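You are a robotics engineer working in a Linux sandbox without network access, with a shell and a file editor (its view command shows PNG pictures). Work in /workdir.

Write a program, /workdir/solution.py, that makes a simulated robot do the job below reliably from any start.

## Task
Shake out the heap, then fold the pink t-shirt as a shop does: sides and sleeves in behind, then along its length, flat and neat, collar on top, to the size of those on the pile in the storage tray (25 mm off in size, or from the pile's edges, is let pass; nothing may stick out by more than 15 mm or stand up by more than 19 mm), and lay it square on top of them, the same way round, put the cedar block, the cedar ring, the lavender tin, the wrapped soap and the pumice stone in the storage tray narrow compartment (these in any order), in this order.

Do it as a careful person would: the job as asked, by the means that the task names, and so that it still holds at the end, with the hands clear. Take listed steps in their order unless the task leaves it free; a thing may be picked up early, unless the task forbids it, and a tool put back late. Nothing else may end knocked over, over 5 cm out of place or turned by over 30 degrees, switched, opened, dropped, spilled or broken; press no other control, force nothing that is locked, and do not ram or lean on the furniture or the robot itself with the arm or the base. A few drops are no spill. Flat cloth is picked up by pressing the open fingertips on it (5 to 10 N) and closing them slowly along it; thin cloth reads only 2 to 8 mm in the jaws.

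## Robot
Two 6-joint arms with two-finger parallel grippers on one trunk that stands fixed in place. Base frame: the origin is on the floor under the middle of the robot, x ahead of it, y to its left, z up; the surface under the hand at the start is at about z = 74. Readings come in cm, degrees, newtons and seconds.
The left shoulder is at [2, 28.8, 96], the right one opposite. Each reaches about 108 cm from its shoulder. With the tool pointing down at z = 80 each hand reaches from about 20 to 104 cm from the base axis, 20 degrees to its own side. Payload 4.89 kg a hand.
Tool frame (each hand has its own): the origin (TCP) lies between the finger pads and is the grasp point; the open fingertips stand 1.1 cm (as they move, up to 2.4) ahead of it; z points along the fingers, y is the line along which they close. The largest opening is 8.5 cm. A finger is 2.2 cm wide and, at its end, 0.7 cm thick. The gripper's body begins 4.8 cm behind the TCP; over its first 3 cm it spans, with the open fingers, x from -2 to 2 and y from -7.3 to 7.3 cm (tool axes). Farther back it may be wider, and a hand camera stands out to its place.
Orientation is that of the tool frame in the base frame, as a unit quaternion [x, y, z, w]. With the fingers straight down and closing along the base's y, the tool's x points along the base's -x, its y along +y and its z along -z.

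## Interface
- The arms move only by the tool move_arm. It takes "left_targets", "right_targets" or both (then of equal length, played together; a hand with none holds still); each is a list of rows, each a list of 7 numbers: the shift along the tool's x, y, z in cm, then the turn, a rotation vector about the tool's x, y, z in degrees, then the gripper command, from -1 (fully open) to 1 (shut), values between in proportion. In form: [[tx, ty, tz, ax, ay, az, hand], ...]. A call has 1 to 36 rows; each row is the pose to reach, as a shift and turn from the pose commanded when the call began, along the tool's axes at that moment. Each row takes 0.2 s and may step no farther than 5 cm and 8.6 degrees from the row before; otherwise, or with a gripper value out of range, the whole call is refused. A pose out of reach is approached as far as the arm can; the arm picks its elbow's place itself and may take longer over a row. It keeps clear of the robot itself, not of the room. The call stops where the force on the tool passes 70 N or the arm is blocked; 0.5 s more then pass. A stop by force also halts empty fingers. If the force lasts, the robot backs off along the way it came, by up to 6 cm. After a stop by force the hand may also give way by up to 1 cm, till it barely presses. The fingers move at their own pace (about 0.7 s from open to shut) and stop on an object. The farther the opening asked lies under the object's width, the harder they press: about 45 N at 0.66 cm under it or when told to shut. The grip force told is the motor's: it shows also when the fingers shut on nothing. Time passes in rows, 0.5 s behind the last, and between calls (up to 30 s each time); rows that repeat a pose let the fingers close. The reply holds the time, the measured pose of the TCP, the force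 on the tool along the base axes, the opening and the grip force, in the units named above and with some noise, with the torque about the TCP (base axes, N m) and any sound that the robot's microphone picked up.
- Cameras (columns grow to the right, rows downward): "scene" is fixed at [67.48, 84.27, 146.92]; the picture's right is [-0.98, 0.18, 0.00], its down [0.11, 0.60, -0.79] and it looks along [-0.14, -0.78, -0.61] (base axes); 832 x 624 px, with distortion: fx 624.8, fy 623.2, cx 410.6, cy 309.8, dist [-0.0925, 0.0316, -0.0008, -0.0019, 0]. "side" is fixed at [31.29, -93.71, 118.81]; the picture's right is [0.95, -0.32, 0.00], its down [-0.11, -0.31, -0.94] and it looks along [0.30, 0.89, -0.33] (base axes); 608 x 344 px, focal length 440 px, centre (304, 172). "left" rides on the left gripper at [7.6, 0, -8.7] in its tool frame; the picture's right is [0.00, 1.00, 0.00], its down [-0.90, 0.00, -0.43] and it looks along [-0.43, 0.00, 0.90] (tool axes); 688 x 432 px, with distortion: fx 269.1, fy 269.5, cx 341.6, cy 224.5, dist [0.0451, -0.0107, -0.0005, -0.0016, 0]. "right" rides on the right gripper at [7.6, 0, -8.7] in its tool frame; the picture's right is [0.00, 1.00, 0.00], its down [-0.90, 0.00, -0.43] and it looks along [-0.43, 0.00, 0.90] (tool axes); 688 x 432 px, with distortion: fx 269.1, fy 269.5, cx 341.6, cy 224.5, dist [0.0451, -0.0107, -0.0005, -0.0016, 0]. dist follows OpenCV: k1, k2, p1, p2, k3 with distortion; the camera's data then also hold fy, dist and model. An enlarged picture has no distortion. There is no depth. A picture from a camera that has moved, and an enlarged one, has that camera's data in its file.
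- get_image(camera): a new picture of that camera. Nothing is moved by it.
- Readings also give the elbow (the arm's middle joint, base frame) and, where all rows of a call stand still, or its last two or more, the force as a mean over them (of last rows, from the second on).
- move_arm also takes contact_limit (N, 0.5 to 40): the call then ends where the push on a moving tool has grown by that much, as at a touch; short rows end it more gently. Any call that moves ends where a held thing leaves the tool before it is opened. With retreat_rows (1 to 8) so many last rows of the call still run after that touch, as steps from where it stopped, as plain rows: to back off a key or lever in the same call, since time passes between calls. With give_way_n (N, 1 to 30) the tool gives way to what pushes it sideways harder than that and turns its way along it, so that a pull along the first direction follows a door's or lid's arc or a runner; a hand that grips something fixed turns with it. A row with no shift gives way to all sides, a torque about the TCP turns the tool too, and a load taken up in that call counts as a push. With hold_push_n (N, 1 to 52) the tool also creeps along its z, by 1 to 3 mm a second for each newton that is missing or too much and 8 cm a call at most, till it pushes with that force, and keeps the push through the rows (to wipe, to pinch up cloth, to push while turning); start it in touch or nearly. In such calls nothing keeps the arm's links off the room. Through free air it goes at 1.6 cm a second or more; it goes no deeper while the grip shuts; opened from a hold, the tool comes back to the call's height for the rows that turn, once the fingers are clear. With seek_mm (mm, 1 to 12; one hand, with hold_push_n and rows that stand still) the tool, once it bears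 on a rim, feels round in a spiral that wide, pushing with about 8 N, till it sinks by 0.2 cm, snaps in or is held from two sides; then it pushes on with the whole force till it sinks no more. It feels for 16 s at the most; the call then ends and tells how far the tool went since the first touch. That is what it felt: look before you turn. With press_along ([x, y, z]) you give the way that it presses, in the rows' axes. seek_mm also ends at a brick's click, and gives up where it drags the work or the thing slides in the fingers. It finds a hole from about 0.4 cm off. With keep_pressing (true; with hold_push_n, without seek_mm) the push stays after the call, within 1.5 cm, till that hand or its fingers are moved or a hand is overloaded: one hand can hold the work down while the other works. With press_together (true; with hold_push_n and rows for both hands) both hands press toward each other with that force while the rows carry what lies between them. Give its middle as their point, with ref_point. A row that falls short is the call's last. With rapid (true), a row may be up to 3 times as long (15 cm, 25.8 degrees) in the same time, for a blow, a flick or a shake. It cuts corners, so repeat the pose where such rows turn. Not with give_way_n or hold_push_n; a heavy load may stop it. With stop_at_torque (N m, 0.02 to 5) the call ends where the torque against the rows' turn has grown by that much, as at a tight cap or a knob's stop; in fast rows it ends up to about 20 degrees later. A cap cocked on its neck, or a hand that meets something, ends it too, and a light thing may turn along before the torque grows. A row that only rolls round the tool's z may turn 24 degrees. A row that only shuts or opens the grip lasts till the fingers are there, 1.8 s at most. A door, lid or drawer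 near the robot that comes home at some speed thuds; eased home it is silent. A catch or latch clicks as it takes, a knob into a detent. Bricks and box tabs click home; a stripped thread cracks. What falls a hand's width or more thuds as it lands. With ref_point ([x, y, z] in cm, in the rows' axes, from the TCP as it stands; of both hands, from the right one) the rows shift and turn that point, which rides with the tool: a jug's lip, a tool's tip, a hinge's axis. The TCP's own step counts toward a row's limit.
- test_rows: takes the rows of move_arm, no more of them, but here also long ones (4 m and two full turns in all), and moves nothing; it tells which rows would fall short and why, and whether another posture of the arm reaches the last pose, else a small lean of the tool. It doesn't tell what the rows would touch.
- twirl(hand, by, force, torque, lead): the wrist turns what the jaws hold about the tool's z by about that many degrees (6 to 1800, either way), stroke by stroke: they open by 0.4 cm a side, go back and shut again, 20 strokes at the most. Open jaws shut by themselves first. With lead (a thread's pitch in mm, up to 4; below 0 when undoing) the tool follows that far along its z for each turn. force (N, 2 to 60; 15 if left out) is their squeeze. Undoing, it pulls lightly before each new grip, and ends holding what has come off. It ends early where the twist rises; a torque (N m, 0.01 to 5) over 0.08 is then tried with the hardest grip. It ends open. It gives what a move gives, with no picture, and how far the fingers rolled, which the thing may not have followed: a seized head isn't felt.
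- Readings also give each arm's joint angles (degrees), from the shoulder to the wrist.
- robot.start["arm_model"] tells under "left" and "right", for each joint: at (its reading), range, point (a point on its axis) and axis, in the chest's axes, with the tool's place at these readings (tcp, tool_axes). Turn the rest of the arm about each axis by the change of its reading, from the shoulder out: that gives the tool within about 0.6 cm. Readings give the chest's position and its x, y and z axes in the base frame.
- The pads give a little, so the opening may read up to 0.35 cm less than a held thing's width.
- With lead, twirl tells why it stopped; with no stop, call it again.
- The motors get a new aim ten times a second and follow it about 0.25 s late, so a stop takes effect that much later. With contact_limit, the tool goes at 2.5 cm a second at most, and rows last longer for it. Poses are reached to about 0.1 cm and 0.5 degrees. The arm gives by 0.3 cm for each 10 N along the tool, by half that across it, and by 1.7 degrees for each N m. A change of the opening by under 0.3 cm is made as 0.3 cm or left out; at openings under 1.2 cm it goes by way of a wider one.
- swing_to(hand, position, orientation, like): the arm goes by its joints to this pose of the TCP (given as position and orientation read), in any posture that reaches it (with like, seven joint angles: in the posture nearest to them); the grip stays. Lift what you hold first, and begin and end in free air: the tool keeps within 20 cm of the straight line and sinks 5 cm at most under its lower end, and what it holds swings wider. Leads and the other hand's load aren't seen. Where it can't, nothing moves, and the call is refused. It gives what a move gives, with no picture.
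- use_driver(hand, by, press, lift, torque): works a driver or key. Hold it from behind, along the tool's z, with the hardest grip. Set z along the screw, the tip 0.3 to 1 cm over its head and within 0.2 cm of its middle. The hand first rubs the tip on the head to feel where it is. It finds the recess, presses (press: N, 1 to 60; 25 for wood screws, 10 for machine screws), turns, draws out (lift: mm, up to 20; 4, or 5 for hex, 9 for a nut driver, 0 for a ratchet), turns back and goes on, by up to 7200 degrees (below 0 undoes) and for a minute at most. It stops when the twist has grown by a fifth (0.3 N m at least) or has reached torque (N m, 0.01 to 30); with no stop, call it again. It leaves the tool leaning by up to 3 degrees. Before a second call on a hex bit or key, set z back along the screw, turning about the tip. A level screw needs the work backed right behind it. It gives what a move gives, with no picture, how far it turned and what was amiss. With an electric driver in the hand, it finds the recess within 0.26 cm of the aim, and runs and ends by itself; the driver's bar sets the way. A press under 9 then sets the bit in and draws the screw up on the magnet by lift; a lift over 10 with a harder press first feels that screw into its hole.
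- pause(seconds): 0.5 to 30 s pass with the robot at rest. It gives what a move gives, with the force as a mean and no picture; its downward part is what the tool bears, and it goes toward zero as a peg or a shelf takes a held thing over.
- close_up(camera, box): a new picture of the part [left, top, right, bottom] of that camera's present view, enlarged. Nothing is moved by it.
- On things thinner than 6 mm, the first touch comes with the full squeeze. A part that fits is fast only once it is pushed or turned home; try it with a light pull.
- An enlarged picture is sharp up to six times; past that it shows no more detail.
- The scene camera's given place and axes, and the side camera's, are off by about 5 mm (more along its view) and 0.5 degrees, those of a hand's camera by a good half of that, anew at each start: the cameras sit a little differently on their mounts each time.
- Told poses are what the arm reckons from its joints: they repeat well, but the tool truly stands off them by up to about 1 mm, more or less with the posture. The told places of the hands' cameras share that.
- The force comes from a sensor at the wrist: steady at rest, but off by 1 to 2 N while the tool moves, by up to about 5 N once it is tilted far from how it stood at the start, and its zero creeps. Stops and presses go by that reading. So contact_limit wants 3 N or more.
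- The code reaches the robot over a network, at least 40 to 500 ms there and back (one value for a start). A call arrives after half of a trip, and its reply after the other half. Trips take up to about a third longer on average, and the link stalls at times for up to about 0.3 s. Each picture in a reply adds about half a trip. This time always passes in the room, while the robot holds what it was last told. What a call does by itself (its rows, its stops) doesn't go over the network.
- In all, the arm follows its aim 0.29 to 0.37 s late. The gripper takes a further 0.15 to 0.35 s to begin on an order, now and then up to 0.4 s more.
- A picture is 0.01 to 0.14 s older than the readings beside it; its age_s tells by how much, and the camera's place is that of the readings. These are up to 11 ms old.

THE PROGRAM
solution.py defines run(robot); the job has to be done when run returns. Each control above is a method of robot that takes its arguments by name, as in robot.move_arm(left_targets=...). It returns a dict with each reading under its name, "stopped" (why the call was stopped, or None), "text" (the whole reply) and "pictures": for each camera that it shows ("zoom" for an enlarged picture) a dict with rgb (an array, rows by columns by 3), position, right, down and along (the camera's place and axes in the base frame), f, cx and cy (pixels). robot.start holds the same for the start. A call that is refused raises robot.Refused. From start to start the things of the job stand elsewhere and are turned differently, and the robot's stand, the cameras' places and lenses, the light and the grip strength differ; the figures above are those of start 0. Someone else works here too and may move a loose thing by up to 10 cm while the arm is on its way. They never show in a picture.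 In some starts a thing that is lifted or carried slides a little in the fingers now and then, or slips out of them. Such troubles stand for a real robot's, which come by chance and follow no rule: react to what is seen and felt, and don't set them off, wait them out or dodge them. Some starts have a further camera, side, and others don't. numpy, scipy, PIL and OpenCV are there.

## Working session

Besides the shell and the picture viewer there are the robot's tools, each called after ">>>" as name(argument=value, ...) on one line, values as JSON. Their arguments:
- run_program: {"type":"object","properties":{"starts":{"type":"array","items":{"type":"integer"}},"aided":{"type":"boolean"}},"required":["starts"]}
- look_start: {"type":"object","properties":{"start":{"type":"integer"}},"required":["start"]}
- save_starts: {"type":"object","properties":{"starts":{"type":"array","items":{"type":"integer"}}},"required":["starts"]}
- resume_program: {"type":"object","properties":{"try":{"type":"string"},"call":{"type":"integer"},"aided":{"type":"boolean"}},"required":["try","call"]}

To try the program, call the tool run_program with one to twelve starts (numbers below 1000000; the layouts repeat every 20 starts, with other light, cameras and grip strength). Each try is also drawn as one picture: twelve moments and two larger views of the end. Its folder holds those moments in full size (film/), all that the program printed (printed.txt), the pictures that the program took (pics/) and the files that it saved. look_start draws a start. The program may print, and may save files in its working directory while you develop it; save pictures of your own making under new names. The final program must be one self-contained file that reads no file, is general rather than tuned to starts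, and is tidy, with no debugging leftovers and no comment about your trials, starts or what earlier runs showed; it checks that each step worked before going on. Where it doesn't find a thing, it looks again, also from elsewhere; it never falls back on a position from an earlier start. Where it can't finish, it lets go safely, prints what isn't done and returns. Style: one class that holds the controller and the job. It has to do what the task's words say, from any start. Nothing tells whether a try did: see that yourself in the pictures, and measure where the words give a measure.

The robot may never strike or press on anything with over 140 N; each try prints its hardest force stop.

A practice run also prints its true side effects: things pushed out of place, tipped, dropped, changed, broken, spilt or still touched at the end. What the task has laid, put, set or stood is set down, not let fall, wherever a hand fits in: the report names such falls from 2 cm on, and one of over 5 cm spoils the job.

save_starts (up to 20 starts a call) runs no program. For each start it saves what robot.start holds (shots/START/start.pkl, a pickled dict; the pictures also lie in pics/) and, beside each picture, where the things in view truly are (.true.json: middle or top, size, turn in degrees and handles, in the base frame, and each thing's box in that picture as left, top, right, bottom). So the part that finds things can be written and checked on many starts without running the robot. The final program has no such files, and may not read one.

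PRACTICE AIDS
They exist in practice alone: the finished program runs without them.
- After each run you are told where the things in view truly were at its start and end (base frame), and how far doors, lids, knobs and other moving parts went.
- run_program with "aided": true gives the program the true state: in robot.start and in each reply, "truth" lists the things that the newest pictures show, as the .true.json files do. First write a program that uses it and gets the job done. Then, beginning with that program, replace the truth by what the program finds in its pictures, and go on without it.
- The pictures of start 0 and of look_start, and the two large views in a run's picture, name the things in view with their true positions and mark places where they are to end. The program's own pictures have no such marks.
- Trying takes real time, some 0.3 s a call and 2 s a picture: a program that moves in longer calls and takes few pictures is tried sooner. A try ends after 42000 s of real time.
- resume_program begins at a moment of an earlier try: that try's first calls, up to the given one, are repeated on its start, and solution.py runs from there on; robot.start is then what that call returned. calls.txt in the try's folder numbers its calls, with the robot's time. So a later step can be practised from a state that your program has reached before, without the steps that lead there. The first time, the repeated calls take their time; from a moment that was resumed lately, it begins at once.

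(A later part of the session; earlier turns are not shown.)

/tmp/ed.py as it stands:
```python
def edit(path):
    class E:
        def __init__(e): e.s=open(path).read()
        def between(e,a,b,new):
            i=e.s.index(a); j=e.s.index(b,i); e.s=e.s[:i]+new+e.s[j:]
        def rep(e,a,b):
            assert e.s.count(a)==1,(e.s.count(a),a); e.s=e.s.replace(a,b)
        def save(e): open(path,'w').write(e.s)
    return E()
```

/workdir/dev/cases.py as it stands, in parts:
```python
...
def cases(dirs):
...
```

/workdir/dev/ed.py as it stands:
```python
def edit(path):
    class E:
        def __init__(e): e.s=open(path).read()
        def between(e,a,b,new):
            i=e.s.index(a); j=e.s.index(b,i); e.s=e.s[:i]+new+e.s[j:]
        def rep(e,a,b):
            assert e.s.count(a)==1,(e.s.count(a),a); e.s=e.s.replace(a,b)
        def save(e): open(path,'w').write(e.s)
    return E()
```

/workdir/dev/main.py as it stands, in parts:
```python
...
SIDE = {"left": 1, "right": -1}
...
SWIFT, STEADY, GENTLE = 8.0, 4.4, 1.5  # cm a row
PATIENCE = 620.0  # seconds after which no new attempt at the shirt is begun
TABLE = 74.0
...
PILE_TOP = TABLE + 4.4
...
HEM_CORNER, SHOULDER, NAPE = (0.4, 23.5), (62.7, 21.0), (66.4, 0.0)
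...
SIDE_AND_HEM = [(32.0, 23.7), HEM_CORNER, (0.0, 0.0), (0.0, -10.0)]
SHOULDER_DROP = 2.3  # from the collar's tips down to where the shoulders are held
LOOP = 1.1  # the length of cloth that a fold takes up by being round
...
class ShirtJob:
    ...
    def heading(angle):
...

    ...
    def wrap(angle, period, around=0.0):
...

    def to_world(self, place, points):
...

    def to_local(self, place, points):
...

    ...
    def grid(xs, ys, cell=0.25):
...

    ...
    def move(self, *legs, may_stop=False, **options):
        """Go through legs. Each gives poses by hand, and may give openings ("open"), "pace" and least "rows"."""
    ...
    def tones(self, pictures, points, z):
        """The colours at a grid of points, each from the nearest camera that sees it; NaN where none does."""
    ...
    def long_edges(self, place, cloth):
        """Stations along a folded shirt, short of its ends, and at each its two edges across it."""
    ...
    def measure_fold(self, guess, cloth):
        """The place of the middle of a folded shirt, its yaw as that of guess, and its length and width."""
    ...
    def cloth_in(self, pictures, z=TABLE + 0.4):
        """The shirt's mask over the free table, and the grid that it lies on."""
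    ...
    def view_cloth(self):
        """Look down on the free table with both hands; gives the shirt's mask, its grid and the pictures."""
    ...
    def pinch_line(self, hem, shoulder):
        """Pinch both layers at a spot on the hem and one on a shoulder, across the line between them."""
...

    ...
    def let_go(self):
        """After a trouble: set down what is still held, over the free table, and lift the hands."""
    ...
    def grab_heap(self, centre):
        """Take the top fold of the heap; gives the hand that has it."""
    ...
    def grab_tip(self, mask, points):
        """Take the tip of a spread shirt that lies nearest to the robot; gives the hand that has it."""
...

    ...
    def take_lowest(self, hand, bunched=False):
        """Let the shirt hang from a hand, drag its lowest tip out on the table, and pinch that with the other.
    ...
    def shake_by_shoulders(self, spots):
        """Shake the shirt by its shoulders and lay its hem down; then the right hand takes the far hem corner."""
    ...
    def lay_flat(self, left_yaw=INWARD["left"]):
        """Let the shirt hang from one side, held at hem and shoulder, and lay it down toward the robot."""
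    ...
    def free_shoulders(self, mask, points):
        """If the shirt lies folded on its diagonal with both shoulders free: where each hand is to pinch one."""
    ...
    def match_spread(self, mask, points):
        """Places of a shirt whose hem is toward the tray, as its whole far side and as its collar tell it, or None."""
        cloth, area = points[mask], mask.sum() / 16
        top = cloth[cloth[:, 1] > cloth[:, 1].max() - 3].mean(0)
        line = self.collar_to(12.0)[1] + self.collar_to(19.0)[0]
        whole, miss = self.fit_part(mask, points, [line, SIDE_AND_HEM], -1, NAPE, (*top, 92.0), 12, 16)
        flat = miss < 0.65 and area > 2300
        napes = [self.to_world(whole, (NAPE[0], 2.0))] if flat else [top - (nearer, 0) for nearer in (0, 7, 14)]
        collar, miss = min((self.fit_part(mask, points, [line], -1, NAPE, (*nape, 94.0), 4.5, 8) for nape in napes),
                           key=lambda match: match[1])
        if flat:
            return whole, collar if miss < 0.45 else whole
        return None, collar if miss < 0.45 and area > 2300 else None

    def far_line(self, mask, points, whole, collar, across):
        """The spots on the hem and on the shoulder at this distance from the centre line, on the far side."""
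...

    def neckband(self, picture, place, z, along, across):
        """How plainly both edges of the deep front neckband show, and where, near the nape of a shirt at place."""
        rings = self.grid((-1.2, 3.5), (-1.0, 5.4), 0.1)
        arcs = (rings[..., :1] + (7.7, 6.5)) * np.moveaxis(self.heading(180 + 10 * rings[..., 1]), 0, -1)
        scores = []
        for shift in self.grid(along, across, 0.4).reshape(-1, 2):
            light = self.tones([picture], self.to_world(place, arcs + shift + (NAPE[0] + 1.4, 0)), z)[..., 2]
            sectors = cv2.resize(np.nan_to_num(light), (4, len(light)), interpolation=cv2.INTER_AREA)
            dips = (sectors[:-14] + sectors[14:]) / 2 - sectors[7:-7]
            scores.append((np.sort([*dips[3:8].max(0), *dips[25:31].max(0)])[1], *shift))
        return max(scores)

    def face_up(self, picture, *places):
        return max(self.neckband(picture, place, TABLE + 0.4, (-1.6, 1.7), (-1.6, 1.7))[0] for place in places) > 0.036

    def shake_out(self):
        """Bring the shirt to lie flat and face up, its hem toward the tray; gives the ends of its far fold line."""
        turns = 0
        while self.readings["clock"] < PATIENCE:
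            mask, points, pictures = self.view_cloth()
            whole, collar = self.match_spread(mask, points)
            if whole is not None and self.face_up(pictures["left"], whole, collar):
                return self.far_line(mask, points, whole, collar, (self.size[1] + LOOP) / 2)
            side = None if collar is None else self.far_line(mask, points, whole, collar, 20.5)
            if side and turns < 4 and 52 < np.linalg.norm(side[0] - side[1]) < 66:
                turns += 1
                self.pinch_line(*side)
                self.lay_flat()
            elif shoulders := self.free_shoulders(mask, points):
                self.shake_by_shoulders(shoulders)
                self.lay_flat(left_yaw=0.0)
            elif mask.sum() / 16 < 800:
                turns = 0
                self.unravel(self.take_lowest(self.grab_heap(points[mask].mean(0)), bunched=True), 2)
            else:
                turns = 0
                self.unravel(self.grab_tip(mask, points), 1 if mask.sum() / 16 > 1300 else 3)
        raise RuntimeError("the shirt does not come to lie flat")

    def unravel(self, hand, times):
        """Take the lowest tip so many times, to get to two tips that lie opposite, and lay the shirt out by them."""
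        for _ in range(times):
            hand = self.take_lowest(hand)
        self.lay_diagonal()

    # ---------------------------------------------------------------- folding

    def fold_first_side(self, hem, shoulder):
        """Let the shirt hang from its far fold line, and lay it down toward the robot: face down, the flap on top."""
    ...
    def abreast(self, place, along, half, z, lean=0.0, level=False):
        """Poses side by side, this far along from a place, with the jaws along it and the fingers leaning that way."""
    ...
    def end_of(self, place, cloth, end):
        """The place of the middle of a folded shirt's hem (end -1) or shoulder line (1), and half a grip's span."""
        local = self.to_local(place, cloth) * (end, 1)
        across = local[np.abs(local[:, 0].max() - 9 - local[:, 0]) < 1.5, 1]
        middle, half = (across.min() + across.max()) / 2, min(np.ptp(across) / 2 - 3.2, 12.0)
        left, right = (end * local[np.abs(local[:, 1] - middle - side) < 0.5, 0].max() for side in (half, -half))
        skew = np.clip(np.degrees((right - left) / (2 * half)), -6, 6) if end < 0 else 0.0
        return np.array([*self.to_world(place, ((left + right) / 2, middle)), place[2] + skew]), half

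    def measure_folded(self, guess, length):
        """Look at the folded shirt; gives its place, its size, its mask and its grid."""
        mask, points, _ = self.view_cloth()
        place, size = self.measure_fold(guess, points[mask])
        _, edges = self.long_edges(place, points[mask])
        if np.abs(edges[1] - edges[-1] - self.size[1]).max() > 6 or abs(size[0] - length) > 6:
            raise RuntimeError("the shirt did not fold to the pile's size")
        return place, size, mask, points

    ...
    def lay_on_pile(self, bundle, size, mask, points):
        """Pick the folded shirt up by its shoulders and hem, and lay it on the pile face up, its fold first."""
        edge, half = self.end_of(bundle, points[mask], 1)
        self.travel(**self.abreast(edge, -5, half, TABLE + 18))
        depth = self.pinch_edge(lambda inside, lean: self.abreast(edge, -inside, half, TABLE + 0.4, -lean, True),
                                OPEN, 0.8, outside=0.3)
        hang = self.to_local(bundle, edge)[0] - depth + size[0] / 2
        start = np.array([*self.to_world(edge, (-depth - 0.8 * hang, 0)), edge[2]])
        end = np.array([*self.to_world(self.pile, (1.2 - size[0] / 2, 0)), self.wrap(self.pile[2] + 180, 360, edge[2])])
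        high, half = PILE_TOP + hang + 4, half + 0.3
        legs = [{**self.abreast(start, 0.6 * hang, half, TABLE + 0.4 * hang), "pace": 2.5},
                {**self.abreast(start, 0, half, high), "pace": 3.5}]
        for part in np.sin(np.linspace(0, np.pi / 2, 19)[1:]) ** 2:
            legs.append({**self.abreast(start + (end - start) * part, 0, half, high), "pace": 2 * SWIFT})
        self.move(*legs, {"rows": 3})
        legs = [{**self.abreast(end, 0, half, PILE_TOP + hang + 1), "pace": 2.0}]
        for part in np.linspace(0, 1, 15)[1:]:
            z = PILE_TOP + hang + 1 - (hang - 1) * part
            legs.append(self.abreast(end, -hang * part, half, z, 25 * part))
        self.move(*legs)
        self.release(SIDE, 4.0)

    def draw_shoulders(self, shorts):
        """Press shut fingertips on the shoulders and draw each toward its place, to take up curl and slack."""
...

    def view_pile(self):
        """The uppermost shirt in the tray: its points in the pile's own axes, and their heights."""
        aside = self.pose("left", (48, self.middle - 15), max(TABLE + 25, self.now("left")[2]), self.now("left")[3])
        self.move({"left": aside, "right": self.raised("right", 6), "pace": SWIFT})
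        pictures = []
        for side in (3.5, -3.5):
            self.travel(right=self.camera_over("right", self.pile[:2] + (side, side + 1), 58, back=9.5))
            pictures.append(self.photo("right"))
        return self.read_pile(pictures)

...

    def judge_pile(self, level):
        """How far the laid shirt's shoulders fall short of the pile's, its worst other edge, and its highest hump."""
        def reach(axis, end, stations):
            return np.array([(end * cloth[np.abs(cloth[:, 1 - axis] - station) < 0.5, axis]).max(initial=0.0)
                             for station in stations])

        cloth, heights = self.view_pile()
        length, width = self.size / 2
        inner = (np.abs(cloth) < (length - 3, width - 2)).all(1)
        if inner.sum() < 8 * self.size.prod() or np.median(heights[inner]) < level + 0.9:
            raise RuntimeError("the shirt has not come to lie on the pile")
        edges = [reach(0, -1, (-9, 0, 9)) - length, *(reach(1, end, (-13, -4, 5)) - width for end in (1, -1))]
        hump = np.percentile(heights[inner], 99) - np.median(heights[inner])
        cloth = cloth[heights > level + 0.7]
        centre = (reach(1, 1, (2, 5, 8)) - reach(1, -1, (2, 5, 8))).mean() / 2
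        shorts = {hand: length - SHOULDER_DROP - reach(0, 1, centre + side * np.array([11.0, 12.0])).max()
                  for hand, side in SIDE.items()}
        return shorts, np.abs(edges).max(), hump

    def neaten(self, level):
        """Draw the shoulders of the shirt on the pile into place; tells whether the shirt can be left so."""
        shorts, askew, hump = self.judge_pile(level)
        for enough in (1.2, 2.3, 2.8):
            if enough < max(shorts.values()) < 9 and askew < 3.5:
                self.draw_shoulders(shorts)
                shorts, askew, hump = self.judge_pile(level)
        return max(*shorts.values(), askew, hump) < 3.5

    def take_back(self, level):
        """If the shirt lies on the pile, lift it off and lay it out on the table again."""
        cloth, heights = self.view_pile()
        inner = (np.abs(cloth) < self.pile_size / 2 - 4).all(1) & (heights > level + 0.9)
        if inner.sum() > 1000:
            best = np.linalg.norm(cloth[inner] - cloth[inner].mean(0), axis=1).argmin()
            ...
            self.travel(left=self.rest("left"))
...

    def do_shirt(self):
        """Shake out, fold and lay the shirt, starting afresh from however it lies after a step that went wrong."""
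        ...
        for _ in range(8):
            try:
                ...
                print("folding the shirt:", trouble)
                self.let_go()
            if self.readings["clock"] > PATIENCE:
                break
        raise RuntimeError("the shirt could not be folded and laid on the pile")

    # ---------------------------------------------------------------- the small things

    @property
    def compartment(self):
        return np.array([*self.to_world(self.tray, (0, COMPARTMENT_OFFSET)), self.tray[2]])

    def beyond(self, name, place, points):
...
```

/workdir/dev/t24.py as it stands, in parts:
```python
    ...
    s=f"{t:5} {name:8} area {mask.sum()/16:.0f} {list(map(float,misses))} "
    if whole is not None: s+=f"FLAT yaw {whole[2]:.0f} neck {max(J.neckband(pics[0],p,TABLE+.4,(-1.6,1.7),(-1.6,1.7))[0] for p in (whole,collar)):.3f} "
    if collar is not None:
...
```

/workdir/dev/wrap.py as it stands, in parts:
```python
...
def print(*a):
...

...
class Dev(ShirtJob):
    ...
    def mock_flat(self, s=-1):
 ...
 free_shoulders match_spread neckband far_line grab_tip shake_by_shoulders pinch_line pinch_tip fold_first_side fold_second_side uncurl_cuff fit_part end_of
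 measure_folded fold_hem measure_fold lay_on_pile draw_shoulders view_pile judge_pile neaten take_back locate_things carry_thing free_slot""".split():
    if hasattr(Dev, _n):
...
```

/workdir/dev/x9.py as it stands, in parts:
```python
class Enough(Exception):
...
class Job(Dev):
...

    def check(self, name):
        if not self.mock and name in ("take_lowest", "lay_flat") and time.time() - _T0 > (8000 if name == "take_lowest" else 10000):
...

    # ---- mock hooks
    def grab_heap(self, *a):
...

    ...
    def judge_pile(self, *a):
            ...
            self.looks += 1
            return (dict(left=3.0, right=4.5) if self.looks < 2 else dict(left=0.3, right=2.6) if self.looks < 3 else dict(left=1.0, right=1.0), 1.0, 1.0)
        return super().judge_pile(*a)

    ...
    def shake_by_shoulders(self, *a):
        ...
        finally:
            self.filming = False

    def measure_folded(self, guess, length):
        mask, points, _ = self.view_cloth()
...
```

```bash
cd /workdir && cat > /tmp/e3.py <<'EOF'
import sys; sys.path.insert(0,'dev')
from ed import edit
e=edit('dev/main.py')
e.rep('return None, collar if miss < 0.45 and area > 2300 else None','return None, collar if miss < np.interp(area, (2300, 2600), (0.35, 0.55), left=0.0) else None')
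e.between('    def face_up(self','    def unravel(self','''    def shake_out(self):
        """Bring the shirt to lie flat and face up, its hem toward the tray; gives the ends of its far fold line."""
        turns, other_face = 0, FRONT
        while self.readings["clock"] < PATIENCE:
            mask, points, pictures = self.view_cloth()
            whole, collar = self.match_spread(mask, points)
            if whole is not None:
                line = self.far_line(mask, points, whole, collar, (self.size[1] + LOOP) / 2)
                face = max(self.neckband(pictures["left"], place) for place in (whole, collar))
                if face > min(other_face, FRONT):
                    return line
                other_face = face
                self.fold_first_side(*line)  # this turns it over, and the flap falls out when it hangs again
                continue
            other_face = FRONT
            line = None if collar is None else self.far_line(mask, points, None, collar, 16.5)
            if line and turns < 3 and 50 < np.linalg.norm(line[0] - line[1]) < 67:
                turns += 1
                self.pinch_line(*line)
                self.lay_flat()
            elif shoulders := self.free_shoulders(mask, points):
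                self.shake_by_shoulders(shoulders)
                self.lay_flat(left_yaw=0.0)
            elif mask.sum() / 16 < 800:
                turns = 0
                self.unravel(self.take_lowest(self.grab_heap(points[mask].mean(0)), bunched=True), 2)
            else:
                turns = 0
                self.unravel(self.grab_tip(mask, points), 1 if mask.sum() / 16 > 1300 else 3)
        raise RuntimeError("the shirt does not come to lie flat")

''')
e.between('    def neckband(self','    def shake_out(self','''    def neckband(self, picture, place):
        """How plainly both edges of the deep front neckband show near the nape of a shirt at this place."""
        rings = self.grid((-1.2, 3.5), (-1.0, 5.4), 0.1)
        arcs = (rings[..., :1] + (7.7, 6.5)) * np.moveaxis(self.heading(180 + 10 * rings[..., 1]), 0, -1)
        scores = []
        for shift in self.grid((-0.2, 3.1), (-1.6, 1.7), 0.4).reshape(-1, 2):
            light = self.tones([picture], self.to_world(place, arcs + shift + NAPE), TABLE + 0.4)[..., 2]
            sectors = cv2.resize(np.nan_to_num(light), (4, len(light)), interpolation=cv2.INTER_AREA)
            dips = (sectors[:-14] + sectors[14:]) / 2 - sectors[7:-7]
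            scores.append(np.sort([*dips[3:8].max(0), *dips[25:31].max(0)])[1])
        return max(scores)

''')
e.rep('SHOULDER_DROP = 2.3','FRONT = 0.03  # the least plainness of a neckband that shows the shirt to lie face up\nSHOULDER_DROP = 2.3')
e.rep('''        across = local[np.abs(local[:, 0].max() - 9 - local[:, 0]) < 1.5, 1]
        middle, half = (across.min() + across.max()) / 2, min(np.ptp(across) / 2 - 3.2, 12.0)
''','''        across = local[np.abs(local[:, 0].max() - 5 - local[:, 0]) < 0.7, 1]
        middle, half = (across.min() + across.max()) / 2, min(np.ptp(across) / 2 - 2.9, 11.6)
''')
e.rep('''        end = np.array([*self.to_world(self.pile, (1.2 - size[0] / 2, 0)), self.wrap(self.pile[2] + 180, 360, edge[2])])
''','''        first = self.to_world(self.pile, (1.2 - size[0] / 2, -self.to_local(bundle, edge)[1]))
        end = np.array([*first, self.wrap(self.pile[2] + 180, 360, edge[2])])
''')
e.rep('.max() > 6 or abs(size[0] - length) > 6','.max() > 5 or abs(size[0] - length) > 6')
e.rep('''    def view_pile(self):
''','''    def pat_fold(self):
        """Press the round fold of the shirt on the pile flat with the open fingertips."""
        line = np.array([*self.to_world(self.pile, (8.3 - self.size[0] / 2, 0)), self.pile[2] + 180])

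        def at(z):
            return self.abreast(line, 0, 9.0, PILE_TOP + z)

        self.move({**at(20), "open": dict.fromkeys(SIDE, 6.0), "pace": SWIFT}, at(7))
        self.move({**at(0), "pace": 0.5}, contact_limit=8, may_stop=True)
        self.move({"rows": 3}, {**at(7), "pace": 2.0})

    def view_pile(self):
''')
e.between('    def neaten(self','    def take_back','''    def neaten(self, level):
        """Draw the shoulders of the shirt on the pile into place and pat it flat; tells whether it can be left so."""
        shorts, askew, hump = self.judge_pile(level)
        for enough in (1.2, 2.0, 2.6):
            if enough < max(shorts.values()) < 9 and askew < 3.5:
                self.draw_shoulders(shorts)
                shorts, askew, hump = self.judge_pile(level)
        if hump > 1.2 and askew < 3.5:
            self.pat_fold()
            shorts, askew, hump = self.judge_pile(level)
        return max(*shorts.values(), askew, hump) < 3.2

''')
e.save()
e=edit('dev/t24.py')
e.rep("J.neckband(pics[0],p,TABLE+.4,(-1.6,1.7),(-1.6,1.7))[0]","J.neckband(pics[0],p)")
e.save()
EOF
export PYTHONPATH=$PYTHONPATH:dev; cat > dev/t20.py <<'EOF'
from cases import *
from main import *
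for d in ['runs/015_start42','runs/015_start56','runs/016_start75','runs/016_start79','runs/017_start80','runs/017_start82','runs/017_start96','runs/018_start103','runs/018_start113','runs/018_start114','runs/018_start117']:
    for name,J,pics,T in cases([d]):
        m,G=J.cloth_in(pics.values()); a=m.sum()/16
        if not (1600<a<2000 or 900<a<1150): continue
        c=G[m]; guess=np.array([J.near+21,J.middle,90.])
        if np.ptp(c[:,0])>36: continue
        place,size=J.measure_fold(guess,c)
        _,ed=J.long_edges(place,c)
        s=f'{name} {place.round(1)} {size.round(1)} dev {np.abs(ed[1]-ed[-1]-J.size[1]).max():.1f}'
        for end in ((-1,1) if a>1500 else (1,)):
            p,h=J.end_of(place,c,end); s+=f' | {J.to_local(place,p).round(1)} {p[2]-place[2]:.1f} h{h:.1f}'
        print(s)
EOF
python3 dev/t20.py > /tmp/a.txt; python3 /tmp/e3.py; python3 dev/t20.py > /tmp/b.txt; cat /tmp/a.txt; echo; cat /tmp/b.txt; python3 dev/t24.py first | cut -c1-130
```

```text
15s42#138 [49.5 12.  90.3] [69.6 28.8] dev 0.8 | [-34.4   0. ] -2.2 h11.2 | [32.4 -0.3] 0.0 h11.4
15s42#157 [48.3 20.3 90.9] [37.2 30.2] dev 2.3 | [16.3 -0. ] 0.0 h11.7
15s56#124 [44.7 28.1 90.6] [69.9 28.2] dev 1.0 | [-34.5  -0.1] -2.5 h11.1 | [32.8 -0.4] 0.0 h11.1
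15s56#146 [42.7 16.7 91.3] [37.6 28.9] dev 1.5 | [16.7  0.2] 0.0 h11.5
16s75#127 [48.8 28.2 91.9] [69.6 27.5] dev 1.2 | [-34.5   0.1] 0.7 h10.9 | [33.1  0.1] 0.0 h10.3
16s75#140 [47.9 21.2 95.5] [38.1 28. ] dev 1.5 | [16.7  0.7] 0.0 h11.5
16s79#139 [44.2 10.7 90.2] [69.3 27.9] dev 1.5 | [-34.    0.2] -2.1 h10.9 | [32.6  0.3] 0.0 h10.2
16s79#152 [44.2 16.8 90.4] [37.  29.5] dev 2.5 | [16.4 -0.1] 0.0 h10.8
17s80#110 [43.  18.  94.8] [69.1 27.5] dev 4.1 | [-33.5   0.4] -4.8 h11.0 | [32.8  0.4] 0.0 h8.7
17s80#120 [41.5 17.4 95.9] [37.9 29.5] dev 2.7 | [14.7  0.6] 0.0 h11.4
17s82#105 [49.6 11.3 95. ] [69.6 29. ] dev 3.7 | [-33.5   0.5] -5.6 h11.6 | [32.6 -0.3] 0.0 h9.6
17s82#115 [47.3 22.6 94.3] [38.3 30.2] dev 2.3 | [17.1 -0.5] 0.0 h10.3
17s96#95 [43.5 29.3 92.4] [68.5 28.1] dev 3.8 | [-34.    0.2] -1.1 h11.2 | [32.8  0.1] 0.0 h9.1
17s96#105 [42.5 17.7 93.3] [37.7 29.5] dev 1.7 | [16.7  0.5] 0.0 h11.1
18s103#99 [48.5 25.3 90.8] [69.  27.5] dev 0.5 | [-34.   0.] 1.3 h10.7 | [32.4 -0.1] 0.0 h10.8
18s103#109 [49.4 21.5 91.5] [36.6 28.8] dev 1.8 | [16.2  0. ] 0.0 h11.2
18s113#98 [44.3 17.3 90.6] [68.3 28.2] dev 0.6 | [-33.8  -0.1] 0.8 h10.9 | [32.7 -0.3] 0.0 h10.9
18s113#108 [44.3 16.4 91.7] [37.3 29. ] dev 2.2 | [16.3  0.1] 0.0 h12.0
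18s114#108 [43.9 28.1 91.1] [70.4 28.5] dev 3.5 | [-34.2   0.3] -4.9 h11.5 | [33.7  0.6] 0.0 h9.4
18s114#118 [41.3 17.6 95.7] [38.  30.5] dev 2.6 | [15.1  0.3] 0.0 h11.8
18s117#99 [45.1 19.3 90.5] [68.5 27.8] dev 1.2 | [-34.  -0.] -1.2 h10.7 | [31.8 -0.2] 0.0 h11.2
18s117#109 [44.2 17.3 88.5] [37.6 29. ] dev 1.7 | [16.1  0.1] 0.0 h11.5

15s42#138 [49.5 12.  90.3] [69.6 28.8] dev 0.8 | [-34.4   0. ] -2.2 h11.2 | [32.3 -0.2] 0.0 h11.6
15s42#157 [48.3 20.3 90.9] [37.2 30.2] dev 2.3 | [16.3  0.1] 0.0 h11.6
15s56#124 [44.7 28.1 90.6] [69.9 28.2] dev 1.0 | [-34.5  -0.2] -2.5 h11.2 | [32.5 -0.5] 0.0 h11.2
15s56#146 [42.7 16.7 91.3] [37.6 28.9] dev 1.5 | [16.8  0.2] 0.0 h11.2
16s75#127 [48.8 28.2 91.9] [69.6 27.5] dev 1.2 | [-34.4   0.4] 0.1 h11.0 | [33.1  0.3] 0.0 h10.6
16s75#140 [47.9 21.2 95.5] [38.1 28. ] dev 1.5 | [17.4 -0.3] 0.0 h10.5
16s79#139 [44.2 10.7 90.2] [69.3 27.9] dev 1.5 | [-34.    0.3] -2.1 h11.1 | [32.4  0.1] 0.0 h10.6
16s79#152 [44.2 16.8 90.4] [37.  29.5] dev 2.5 | [16.5  0.4] 0.0 h10.6
17s80#110 [43.  18.  94.8] [69.1 27.5] dev 4.1 | [-33.6   0.9] -4.3 h11.1 | [32.9 -0.3] 0.0 h8.8
17s80#120 [41.5 17.4 95.9] [37.9 29.5] dev 2.7 | [17.7 -1.4] 0.0 h9.4
17s82#105 [49.6 11.3 95. ] [69.6 29. ] dev 3.7 | [-33.5   0.8] -5.6 h11.6 | [32.7 -0.1] 0.0 h8.8
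17s82#115 [47.3 22.6 94.3] [38.3 30.2] dev 2.3 | [17.2 -0.5] 0.0 h10.1
17s96#95 [43.5 29.3 92.4] [68.5 28.1] dev 3.8 | [-34.    0.5] -1.1 h11.4 | [32.8  0.2] 0.0 h9.3
17s96#105 [42.5 17.7 93.3] [37.7 29.5] dev 1.7 | [17.5 -0.5] 0.0 h9.6
18s103#99 [48.5 25.3 90.8] [69.  27.5] dev 0.5 | [-34.2   0.2] 1.9 h10.9 | [32.  -0.2] 0.0 h11.2
18s103#109 [49.4 21.5 91.5] [36.6 28.8] dev 1.8 | [16.3 -0.8] 0.0 h11.2
18s113#98 [44.3 17.3 90.6] [68.3 28.2] dev 0.6 | [-33.8   0.1] 0.7 h11.1 | [32.3 -0.6] 0.0 h11.5
18s113#108 [44.3 16.4 91.7] [37.3 29. ] dev 2.2 | [16.4 -0.7] 0.0 h11.6
18s114#108 [43.9 28.1 91.1] [70.4 28.5] dev 3.5 | [-34.2   0.7] -4.8 h11.6 | [33.7  0.8] 0.0 h9.1
18s114#118 [41.3 17.6 95.7] [38.  30.5] dev 2.6 | [17.5 -1.1] 0.0 h9.5
18s117#99 [45.1 19.3 90.5] [68.5 27.8] dev 1.2 | [-34.2   0.3] -0.5 h11.0 | [31.7 -0.4] 0.0 h11.6
18s117#109 [44.2 17.3 88.5] [37.6 29. ] dev 1.7 | [16.1 -0. ] 0.0 h11.6
first 42#102   area 2867 [0.32, 0.22] FLAT yaw 97 neck 0.012 collar yaw 100 N [66.1 -0.2] len 60.8 hem-H [-8.  2.] sh-N [14.5 -0.9
first 49#102   area 2815 [0.34, 0.17] FLAT yaw 97 neck 0.014 collar yaw 98 N [66.5  0.2] len 59.8 hem-H [-8.2  1.8] sh-N [15.2 -2.
first 55#102   area 2555 [1.26, 0.21, 0.21, 0.21] collar yaw 99 N [66.9  0.7] len 57.7 hem-H [-0.2  2.6] sh-N [17.8 -2.7]
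first 56#102   area 2909 [0.33, 0.23] FLAT yaw 92 neck 0.091 collar yaw 94 N [66.1  0.9] len 60.5 hem-H [-7.7  1.2] sh-N [15.5 -3.
first 59#102   area 2048 [1.93, 0.31, 0.31, 0.31] 
first 61#144   area 2664 [1.13, 0.61, 0.61, 0.32] collar yaw 98 N [67.1  2.1] len 56.3 hem-H [3.4 0.6] sh-N [19.3 -3.9]
first 74#108   area 2711 [0.31, 0.22] FLAT yaw 94 neck 0.017 collar yaw 98 N [66.2  0.2] len 60.2 hem-H [-7.8  2.2] sh-N [14.9 -1.
first 75#104   area 2719 [0.25, 0.14] FLAT yaw 95 neck 0.099 collar yaw 99 N [66.1 -0.4] len 60.5 hem-H [-8.5  2.1] sh-N [14.4 -1.
first 79#102   area 2887 [0.32, 0.15] FLAT yaw 96 neck 0.010 collar yaw 97 N [66.1  0. ] len 60.1 hem-H [-8.   2.4] sh-N [14.8 -2.
first 80#92    area 2780 [0.26, 0.21] FLAT yaw 95 neck 0.084 collar yaw 96 N [66.3  0.4] len 60.0 hem-H [-7.5  2.2] sh-N [15.2 -2.
first 82#77    area 2869 [0.24, 0.19] FLAT yaw 95 neck 0.013 collar yaw 99 N [66.2  0.3] len 60.5 hem-H [-8.7  1.9] sh-N [15.  -1.
first 87#76    area 2803 [0.55, 0.39] FLAT yaw 97 neck 0.009 collar yaw 100 N [66.6  0.1] len 59.6 hem-H [-5.5  2. ] sh-N [14.9 -2
first 96#77    area 2762 [0.33, 0.18] FLAT yaw 95 neck 0.057 collar yaw 100 N [66.   0.2] len 59.6 hem-H [-8.7  2.8] sh-N [14.9 -1
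first 101#94   area 2733 [0.88, 0.85, 0.49, 0.49] collar yaw 79 N [63.9 14.7] len 53.8 hem-H [3.3 0.7] sh-N [30.1 -8.5]
first 103#77   area 2751 [0.41, 0.14] FLAT yaw 95 neck 0.075 collar yaw 100 N [66.3 -0. ] len 60.0 hem-H [-9.   2.1] sh-N [14.8 -1
first 109#111  area 2731 [0.41, 0.28] FLAT yaw 94 neck 0.016 collar yaw 96 N [66.1 -0.3] len 59.5 hem-H [-8.2  2.3] sh-N [14.2 -2.
first 113#76   area 2846 [0.25, 0.13] FLAT yaw 97 neck 0.034 collar yaw 99 N [66.5  0.1] len 59.0 hem-H [-8.5  1.6] sh-N [14.9 -3.
first 114#76   area 2892 [0.38, 0.23] FLAT yaw 93 neck 0.017 collar yaw 99 N [65.8 -0.3] len 60.1 hem-H [-7.2  2.7] sh-N [14.5 -1.
first 117#77   area 2690 [0.53, 0.15] FLAT yaw 96 neck 0.044 collar yaw 101 N [66.9  0.8] len 59.6 hem-H [-4.7  0.4] sh-N [15.8 -1
```

```bash
cd /workdir && cat > /tmp/e4.py <<'EOF'
import sys; sys.path.insert(0,'dev')
from ed import edit
e=edit('dev/main.py')
e.rep('for nearer in (0, 7, 14)]','for nearer in (0, 7, 14, 21)]')
e.save()
EOF
python3 /tmp/e4.py; export PYTHONPATH=$PYTHONPATH:dev; python3 dev/t24.py first turn diag | grep -v FLAT | grep collar | cut -c1-130; cat dev/t21.py
```

```text
turn  21#131   area 2928 [0.94, 0.14, 0.14, 0.63, 0.63] collar yaw 90 N [66.4  0.3] len 58.1 hem-H [-1.   2.3] sh-N [16.9 -4.8]
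turn  21#145   area 3026 [0.75, 0.32, 0.32, 0.32, 0.84] collar yaw 92 N [66.6  1.2] len 59.0 hem-H [2.8 0.8] sh-N [17.5 -4.4]
turn  35#158   area 2685 [1.42, 0.11, 0.11, 0.61, 0.6] collar yaw 90 N [65.9  0.4] len 47.5 hem-H [ 5.5 -5. ] sh-N [16.7 -4.3]
turn  36#116   area 2399 [1.76, 0.13, 0.13, 0.54, 0.53] collar yaw 87 N [66.1  0.4] len 36.1 hem-H [5.3 3. ] sh-N [16.5 -5.3]
turn  49#116   area 3041 [0.71, 0.22, 0.22, 0.69, 0.66] collar yaw 92 N [66.6  0.7] len 59.3 hem-H [1.  1.1] sh-N [17.  -4.3]
first 55#102   area 2555 [1.26, 0.21, 0.21, 0.21, 0.88] collar yaw 99 N [66.9  0.7] len 57.7 hem-H [-0.2  2.6] sh-N [17.8 -2.7]
first 61#144   area 2664 [1.13, 0.61, 0.61, 0.32, 0.32] collar yaw 98 N [67.1  2.1] len 56.3 hem-H [3.4 0.6] sh-N [19.3 -3.9]
turn  79#116   area 2980 [0.84, 0.17, 0.17, 0.67, 0.84] collar yaw 93 N [66.1  0.1] len 60.0 hem-H [ 2.5 -0.3] sh-N [16.8 -3.8]
turn  87#86    area 2760 [0.76, 0.31, 0.31, 0.31, 0.83] collar yaw 93 N [66.6  1.4] len 58.5 hem-H [ 1.2 -0.1] sh-N [17.8 -4.3]
turn  87#129   area 2715 [0.85, 0.26, 0.26, 0.74, 0.74] collar yaw 90 N [66.6  1.3] len 56.5 hem-H [0.1 0.4] sh-N [17.6 -5.2]
first 101#94   area 2733 [0.88, 0.85, 0.49, 0.49, 0.44] collar yaw 97 N [66.8  2.4] len 58.1 hem-H [3.3 1. ] sh-N [19.4 -3.5]
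from cases import *
from main import *
def pic(J,p): return dict(J.develop({a:b for a,b in load(p).items() if not isinstance(b,str)}),shut=False)
ims=[]
for arg in sys.argv[1:]:
    d,ks=arg.split(':'); J=job(d); P=[p for p in photos(d) if p[0]=='view_pile']
    P=[P[i:i+2] for i in range(0,len(P),3)]
    level={'016_start75':77.9,'016_start79':78.8}.get(d[5:])
    if level is None: level=np.median(J.read_pile([pic(J,P[0][0][1]),pic(J,P[0][1][1])])[1])
    for k in map(int,ks.split(',')):
        a,b=P[k]
        pics=[pic(J,a[1]),pic(J,b[1])]; cloth,h=J.read_pile(pics); J.view_pile=lambda:(cloth,h)
        try: r=J.judge_pile(level); r=np.round([*r[0].values(),*r[1:]],1)
        except RuntimeError as e: r=e
        print(d,a[3],r,'level %.1f median %.1f max %.1f'%(level,np.median(h)-level,np.percentile(h,99.8)-level))
        local=J.grid((-22,22),(-18,18),.25); H=np.zeros(local.shape[:2]); idx=np.round((cloth-local[0,0])/.25).astype(int); ok=((idx>=0)&(idx<H.shape)).all(1); H[idx[ok,0],idx[ok,1]]=np.maximum(h-level,.3)[ok]
        im=cv2.resize(cv2.applyColorMap(np.clip(H/6*255,0,255).astype('u1'),cv2.COLORMAP_TURBO)[...,::-1].copy(),None,fx=2.5,fy=2.5,interpolation=0)
        fine=J.grid((-22,22),(-18,18),.1)
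        u,v,_=J.project(pics[0],J.to_world(J.pile,fine),level+1.5); rgb=cv2.remap(pics[0]['rgb'],u,v,cv2.INTER_CUBIC)
        out=[]
        for i in (rgb,im):
            c=((np.array([[-18.6,-14.3],[18.6,14.3]])-local[0,0])/.1).astype(int)[:,::-1]; cv2.rectangle(i,tuple(c[0].tolist()),tuple(c[1].tolist()),(255,255,255),1); out.append(i[::-1,::-1].copy())
        ims.append(label(np.hstack(out),d[-2:]+a[3]))
save('dev/o.png',tile(ims,2))
```

```bash
cd /workdir && cat > /tmp/e5.py <<'EOF'
import sys; sys.path.insert(0,'dev')
from ed import edit
e=edit('dev/main.py')
e.rep('''        hump = np.percentile(heights[inner], 99)''','''        edges.append([max(np.percentile((np.abs(cloth) - (length, width)).max(1), 99.7), 0.0)] * 3)
        hump = np.percentile(heights[inner], 99)''')
e.rep('return max(*shorts.values(), askew, hump) < 3.2','return max(*shorts.values(), askew) < 3.2 and hump < 2.4')
e.save()
EOF
python3 /tmp/e5.py; export PYTHONPATH=$PYTHONPATH:dev; sed -i 's/^        print(d,a\[3\],r,/        print(d,a[3],r,"over",np.percentile((np.abs(cloth)-J.size\/2).max(1),99.7).round(1),/' dev/t21.py; python3 dev/t21.py runs/018_start103:4 runs/018_start113:4 runs/018_start117:3 runs/018_start114:2
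```

```text
runs/018_start103 #170 [1.3 0.8 1.6 1. ] over 1.2 level 78.0 median 2.5 max 4.0
runs/018_start113 #169 [0.7 2.2 2.  1. ] over 0.7 level 78.5 median 2.5 max 4.0
runs/018_start117 #158 [0.3 1.3 1.8 1.2] over 0.9 level 77.8 median 2.8 max 4.2
runs/018_start114 #167 [2.4 4.2 4.8 4. ] over 4.5 level 78.2 median 2.2 max 6.2
```

View /workdir/dev/o.png

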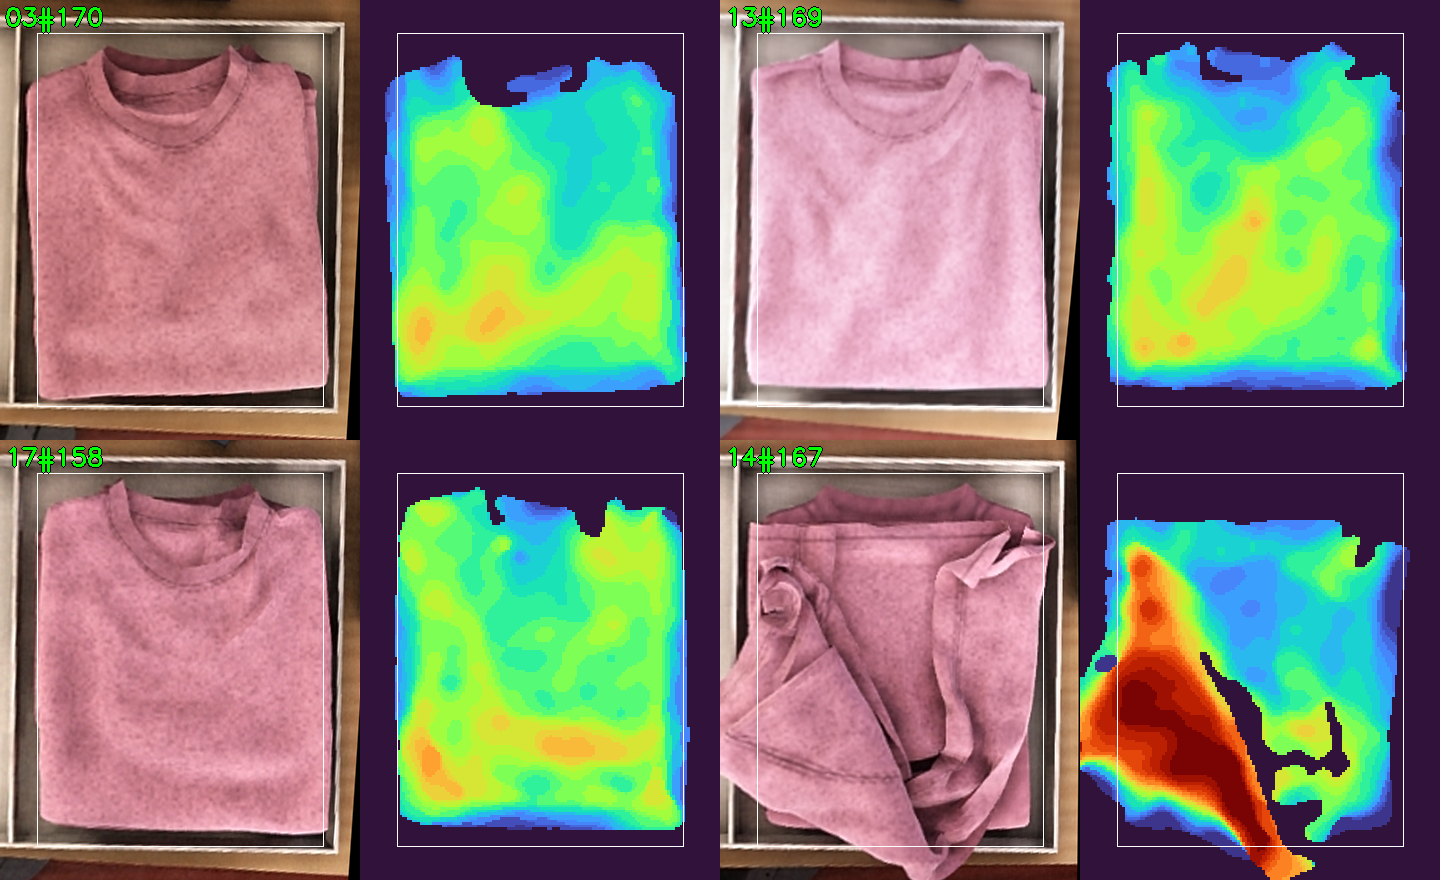

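```bash
cd /workdir && cat > /tmp/e6.py <<'EOF'
import sys; sys.path.insert(0,'dev')
from ed import edit
e=edit('dev/main.py')
e.rep('(1.2 - size[0] / 2, -self.to_local(bundle, edge)[1]))','(1.2 - size[0] / 2, -self.to_local(bundle, edge)[1] / 2))')
e.save()
e=edit('dev/wrap.py')
e.rep('draw_shoulders view_pile','draw_shoulders pat_fold view_pile')
e.save()
e=edit('dev/x9.py')
e.between('    def check(self','    # ---- mock hooks','''    CAPS = dict(take_lowest=7000, lay_flat=9000, fold_first_side=9800)
    testing = False

    def check(self, name):
        if not self.mock and not self.testing and time.time() - _T0 > self.CAPS.get(name, 1e9):
            raise Enough(name)

''')
e.between('    def face_up(self','    def judge_pile','''    def neckband(self, *a):
        self.flips += 1
        out = super().neckband(*a)
        return (0.05 if self.flips > 2 else 0.01) if self.mock else out

    def fold_first_side(self, *a):
        super().fold_first_side(*a)
        if self.mock and self.flips <= 2:
            self.mock_flat(1)

''')
e.rep('dict(left=1.0, right=1.0), 1.0, 1.0)','dict(left=1.0, right=1.0), 1.0, 1.5)')
e.rep('.max() > 6 or abs','.max() > 5 or abs')
e.between('    def neaten(self','    def do_shirt','''    def neaten(self, level):
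        self.filming = False
        print("   level", level)
        try:
            good = super().neaten(level)
        except RuntimeError as e:
            print("   neaten:", e)
            good = False
        print("   good", good)
        builtins.print("good", good, round(self.readings["clock"]))
        if not self.mock and time.time() - _T0 < 11300:
            self.testing = self.filming = True
            try:
                self.take_back(level)
                self.view_cloth()
            except RuntimeError as e:
                print("   take_back:", e)
                self.let_go()
        if not self.mock:
            raise Enough("laid")
        return good

''')
e.rep('''        self.filming = False
            self.let_go()
        self.filming = False''' if False else '''            self.let_go()
        self.filming = False
''','''            self.let_go()
        self.filming = False

    def do_things(self):
        if self.mock:
            super().do_things()

    def return_tub(self):
        if self.mock:
            super().return_tub()
''')
e.save()
EOF
python3 /tmp/e6.py; cat dev/main.py dev/wrap.py dev/x9.py > solution.py; awk 'length>120' dev/main.py | head; nproc; (for s in 1 3 7 14; do (timeout 400 python3 dev/mock.py $s > /tmp/m$s.txt 2>&1 &) ; done; sleep 150; tail -n 12 /tmp/m1.txt /tmp/m3.txt /tmp/m7.txt /tmp/m14.txt | cut -c1-160)
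```

```text
2
==> /tmp/m1.txt <==
   !! call 68 row 10: arms gap 2.9
   !! call 69 row 0: arms gap 2.6
good True 296
clock 429 real 104
time 429.2999999999995

==> /tmp/m3.txt <==
good True 296
clock 428 real 103
time 428.2999999999993

==> /tmp/m7.txt <==
   !! call 85 row 0: left reach+0.3 at [ 60. -46.  77.]
   !! call 91 row 0: left reach+0.9 at [ 63. -46.  77.]
good True 294
clock 425 real 104
time 425.4999999999995

==> /tmp/m14.txt <==
   !! call 67 row 9: arms gap 2.2
   !! call 68 row 0: arms gap 0.2
good True 295
clock 429 real 105
time 429.29999999999944
```

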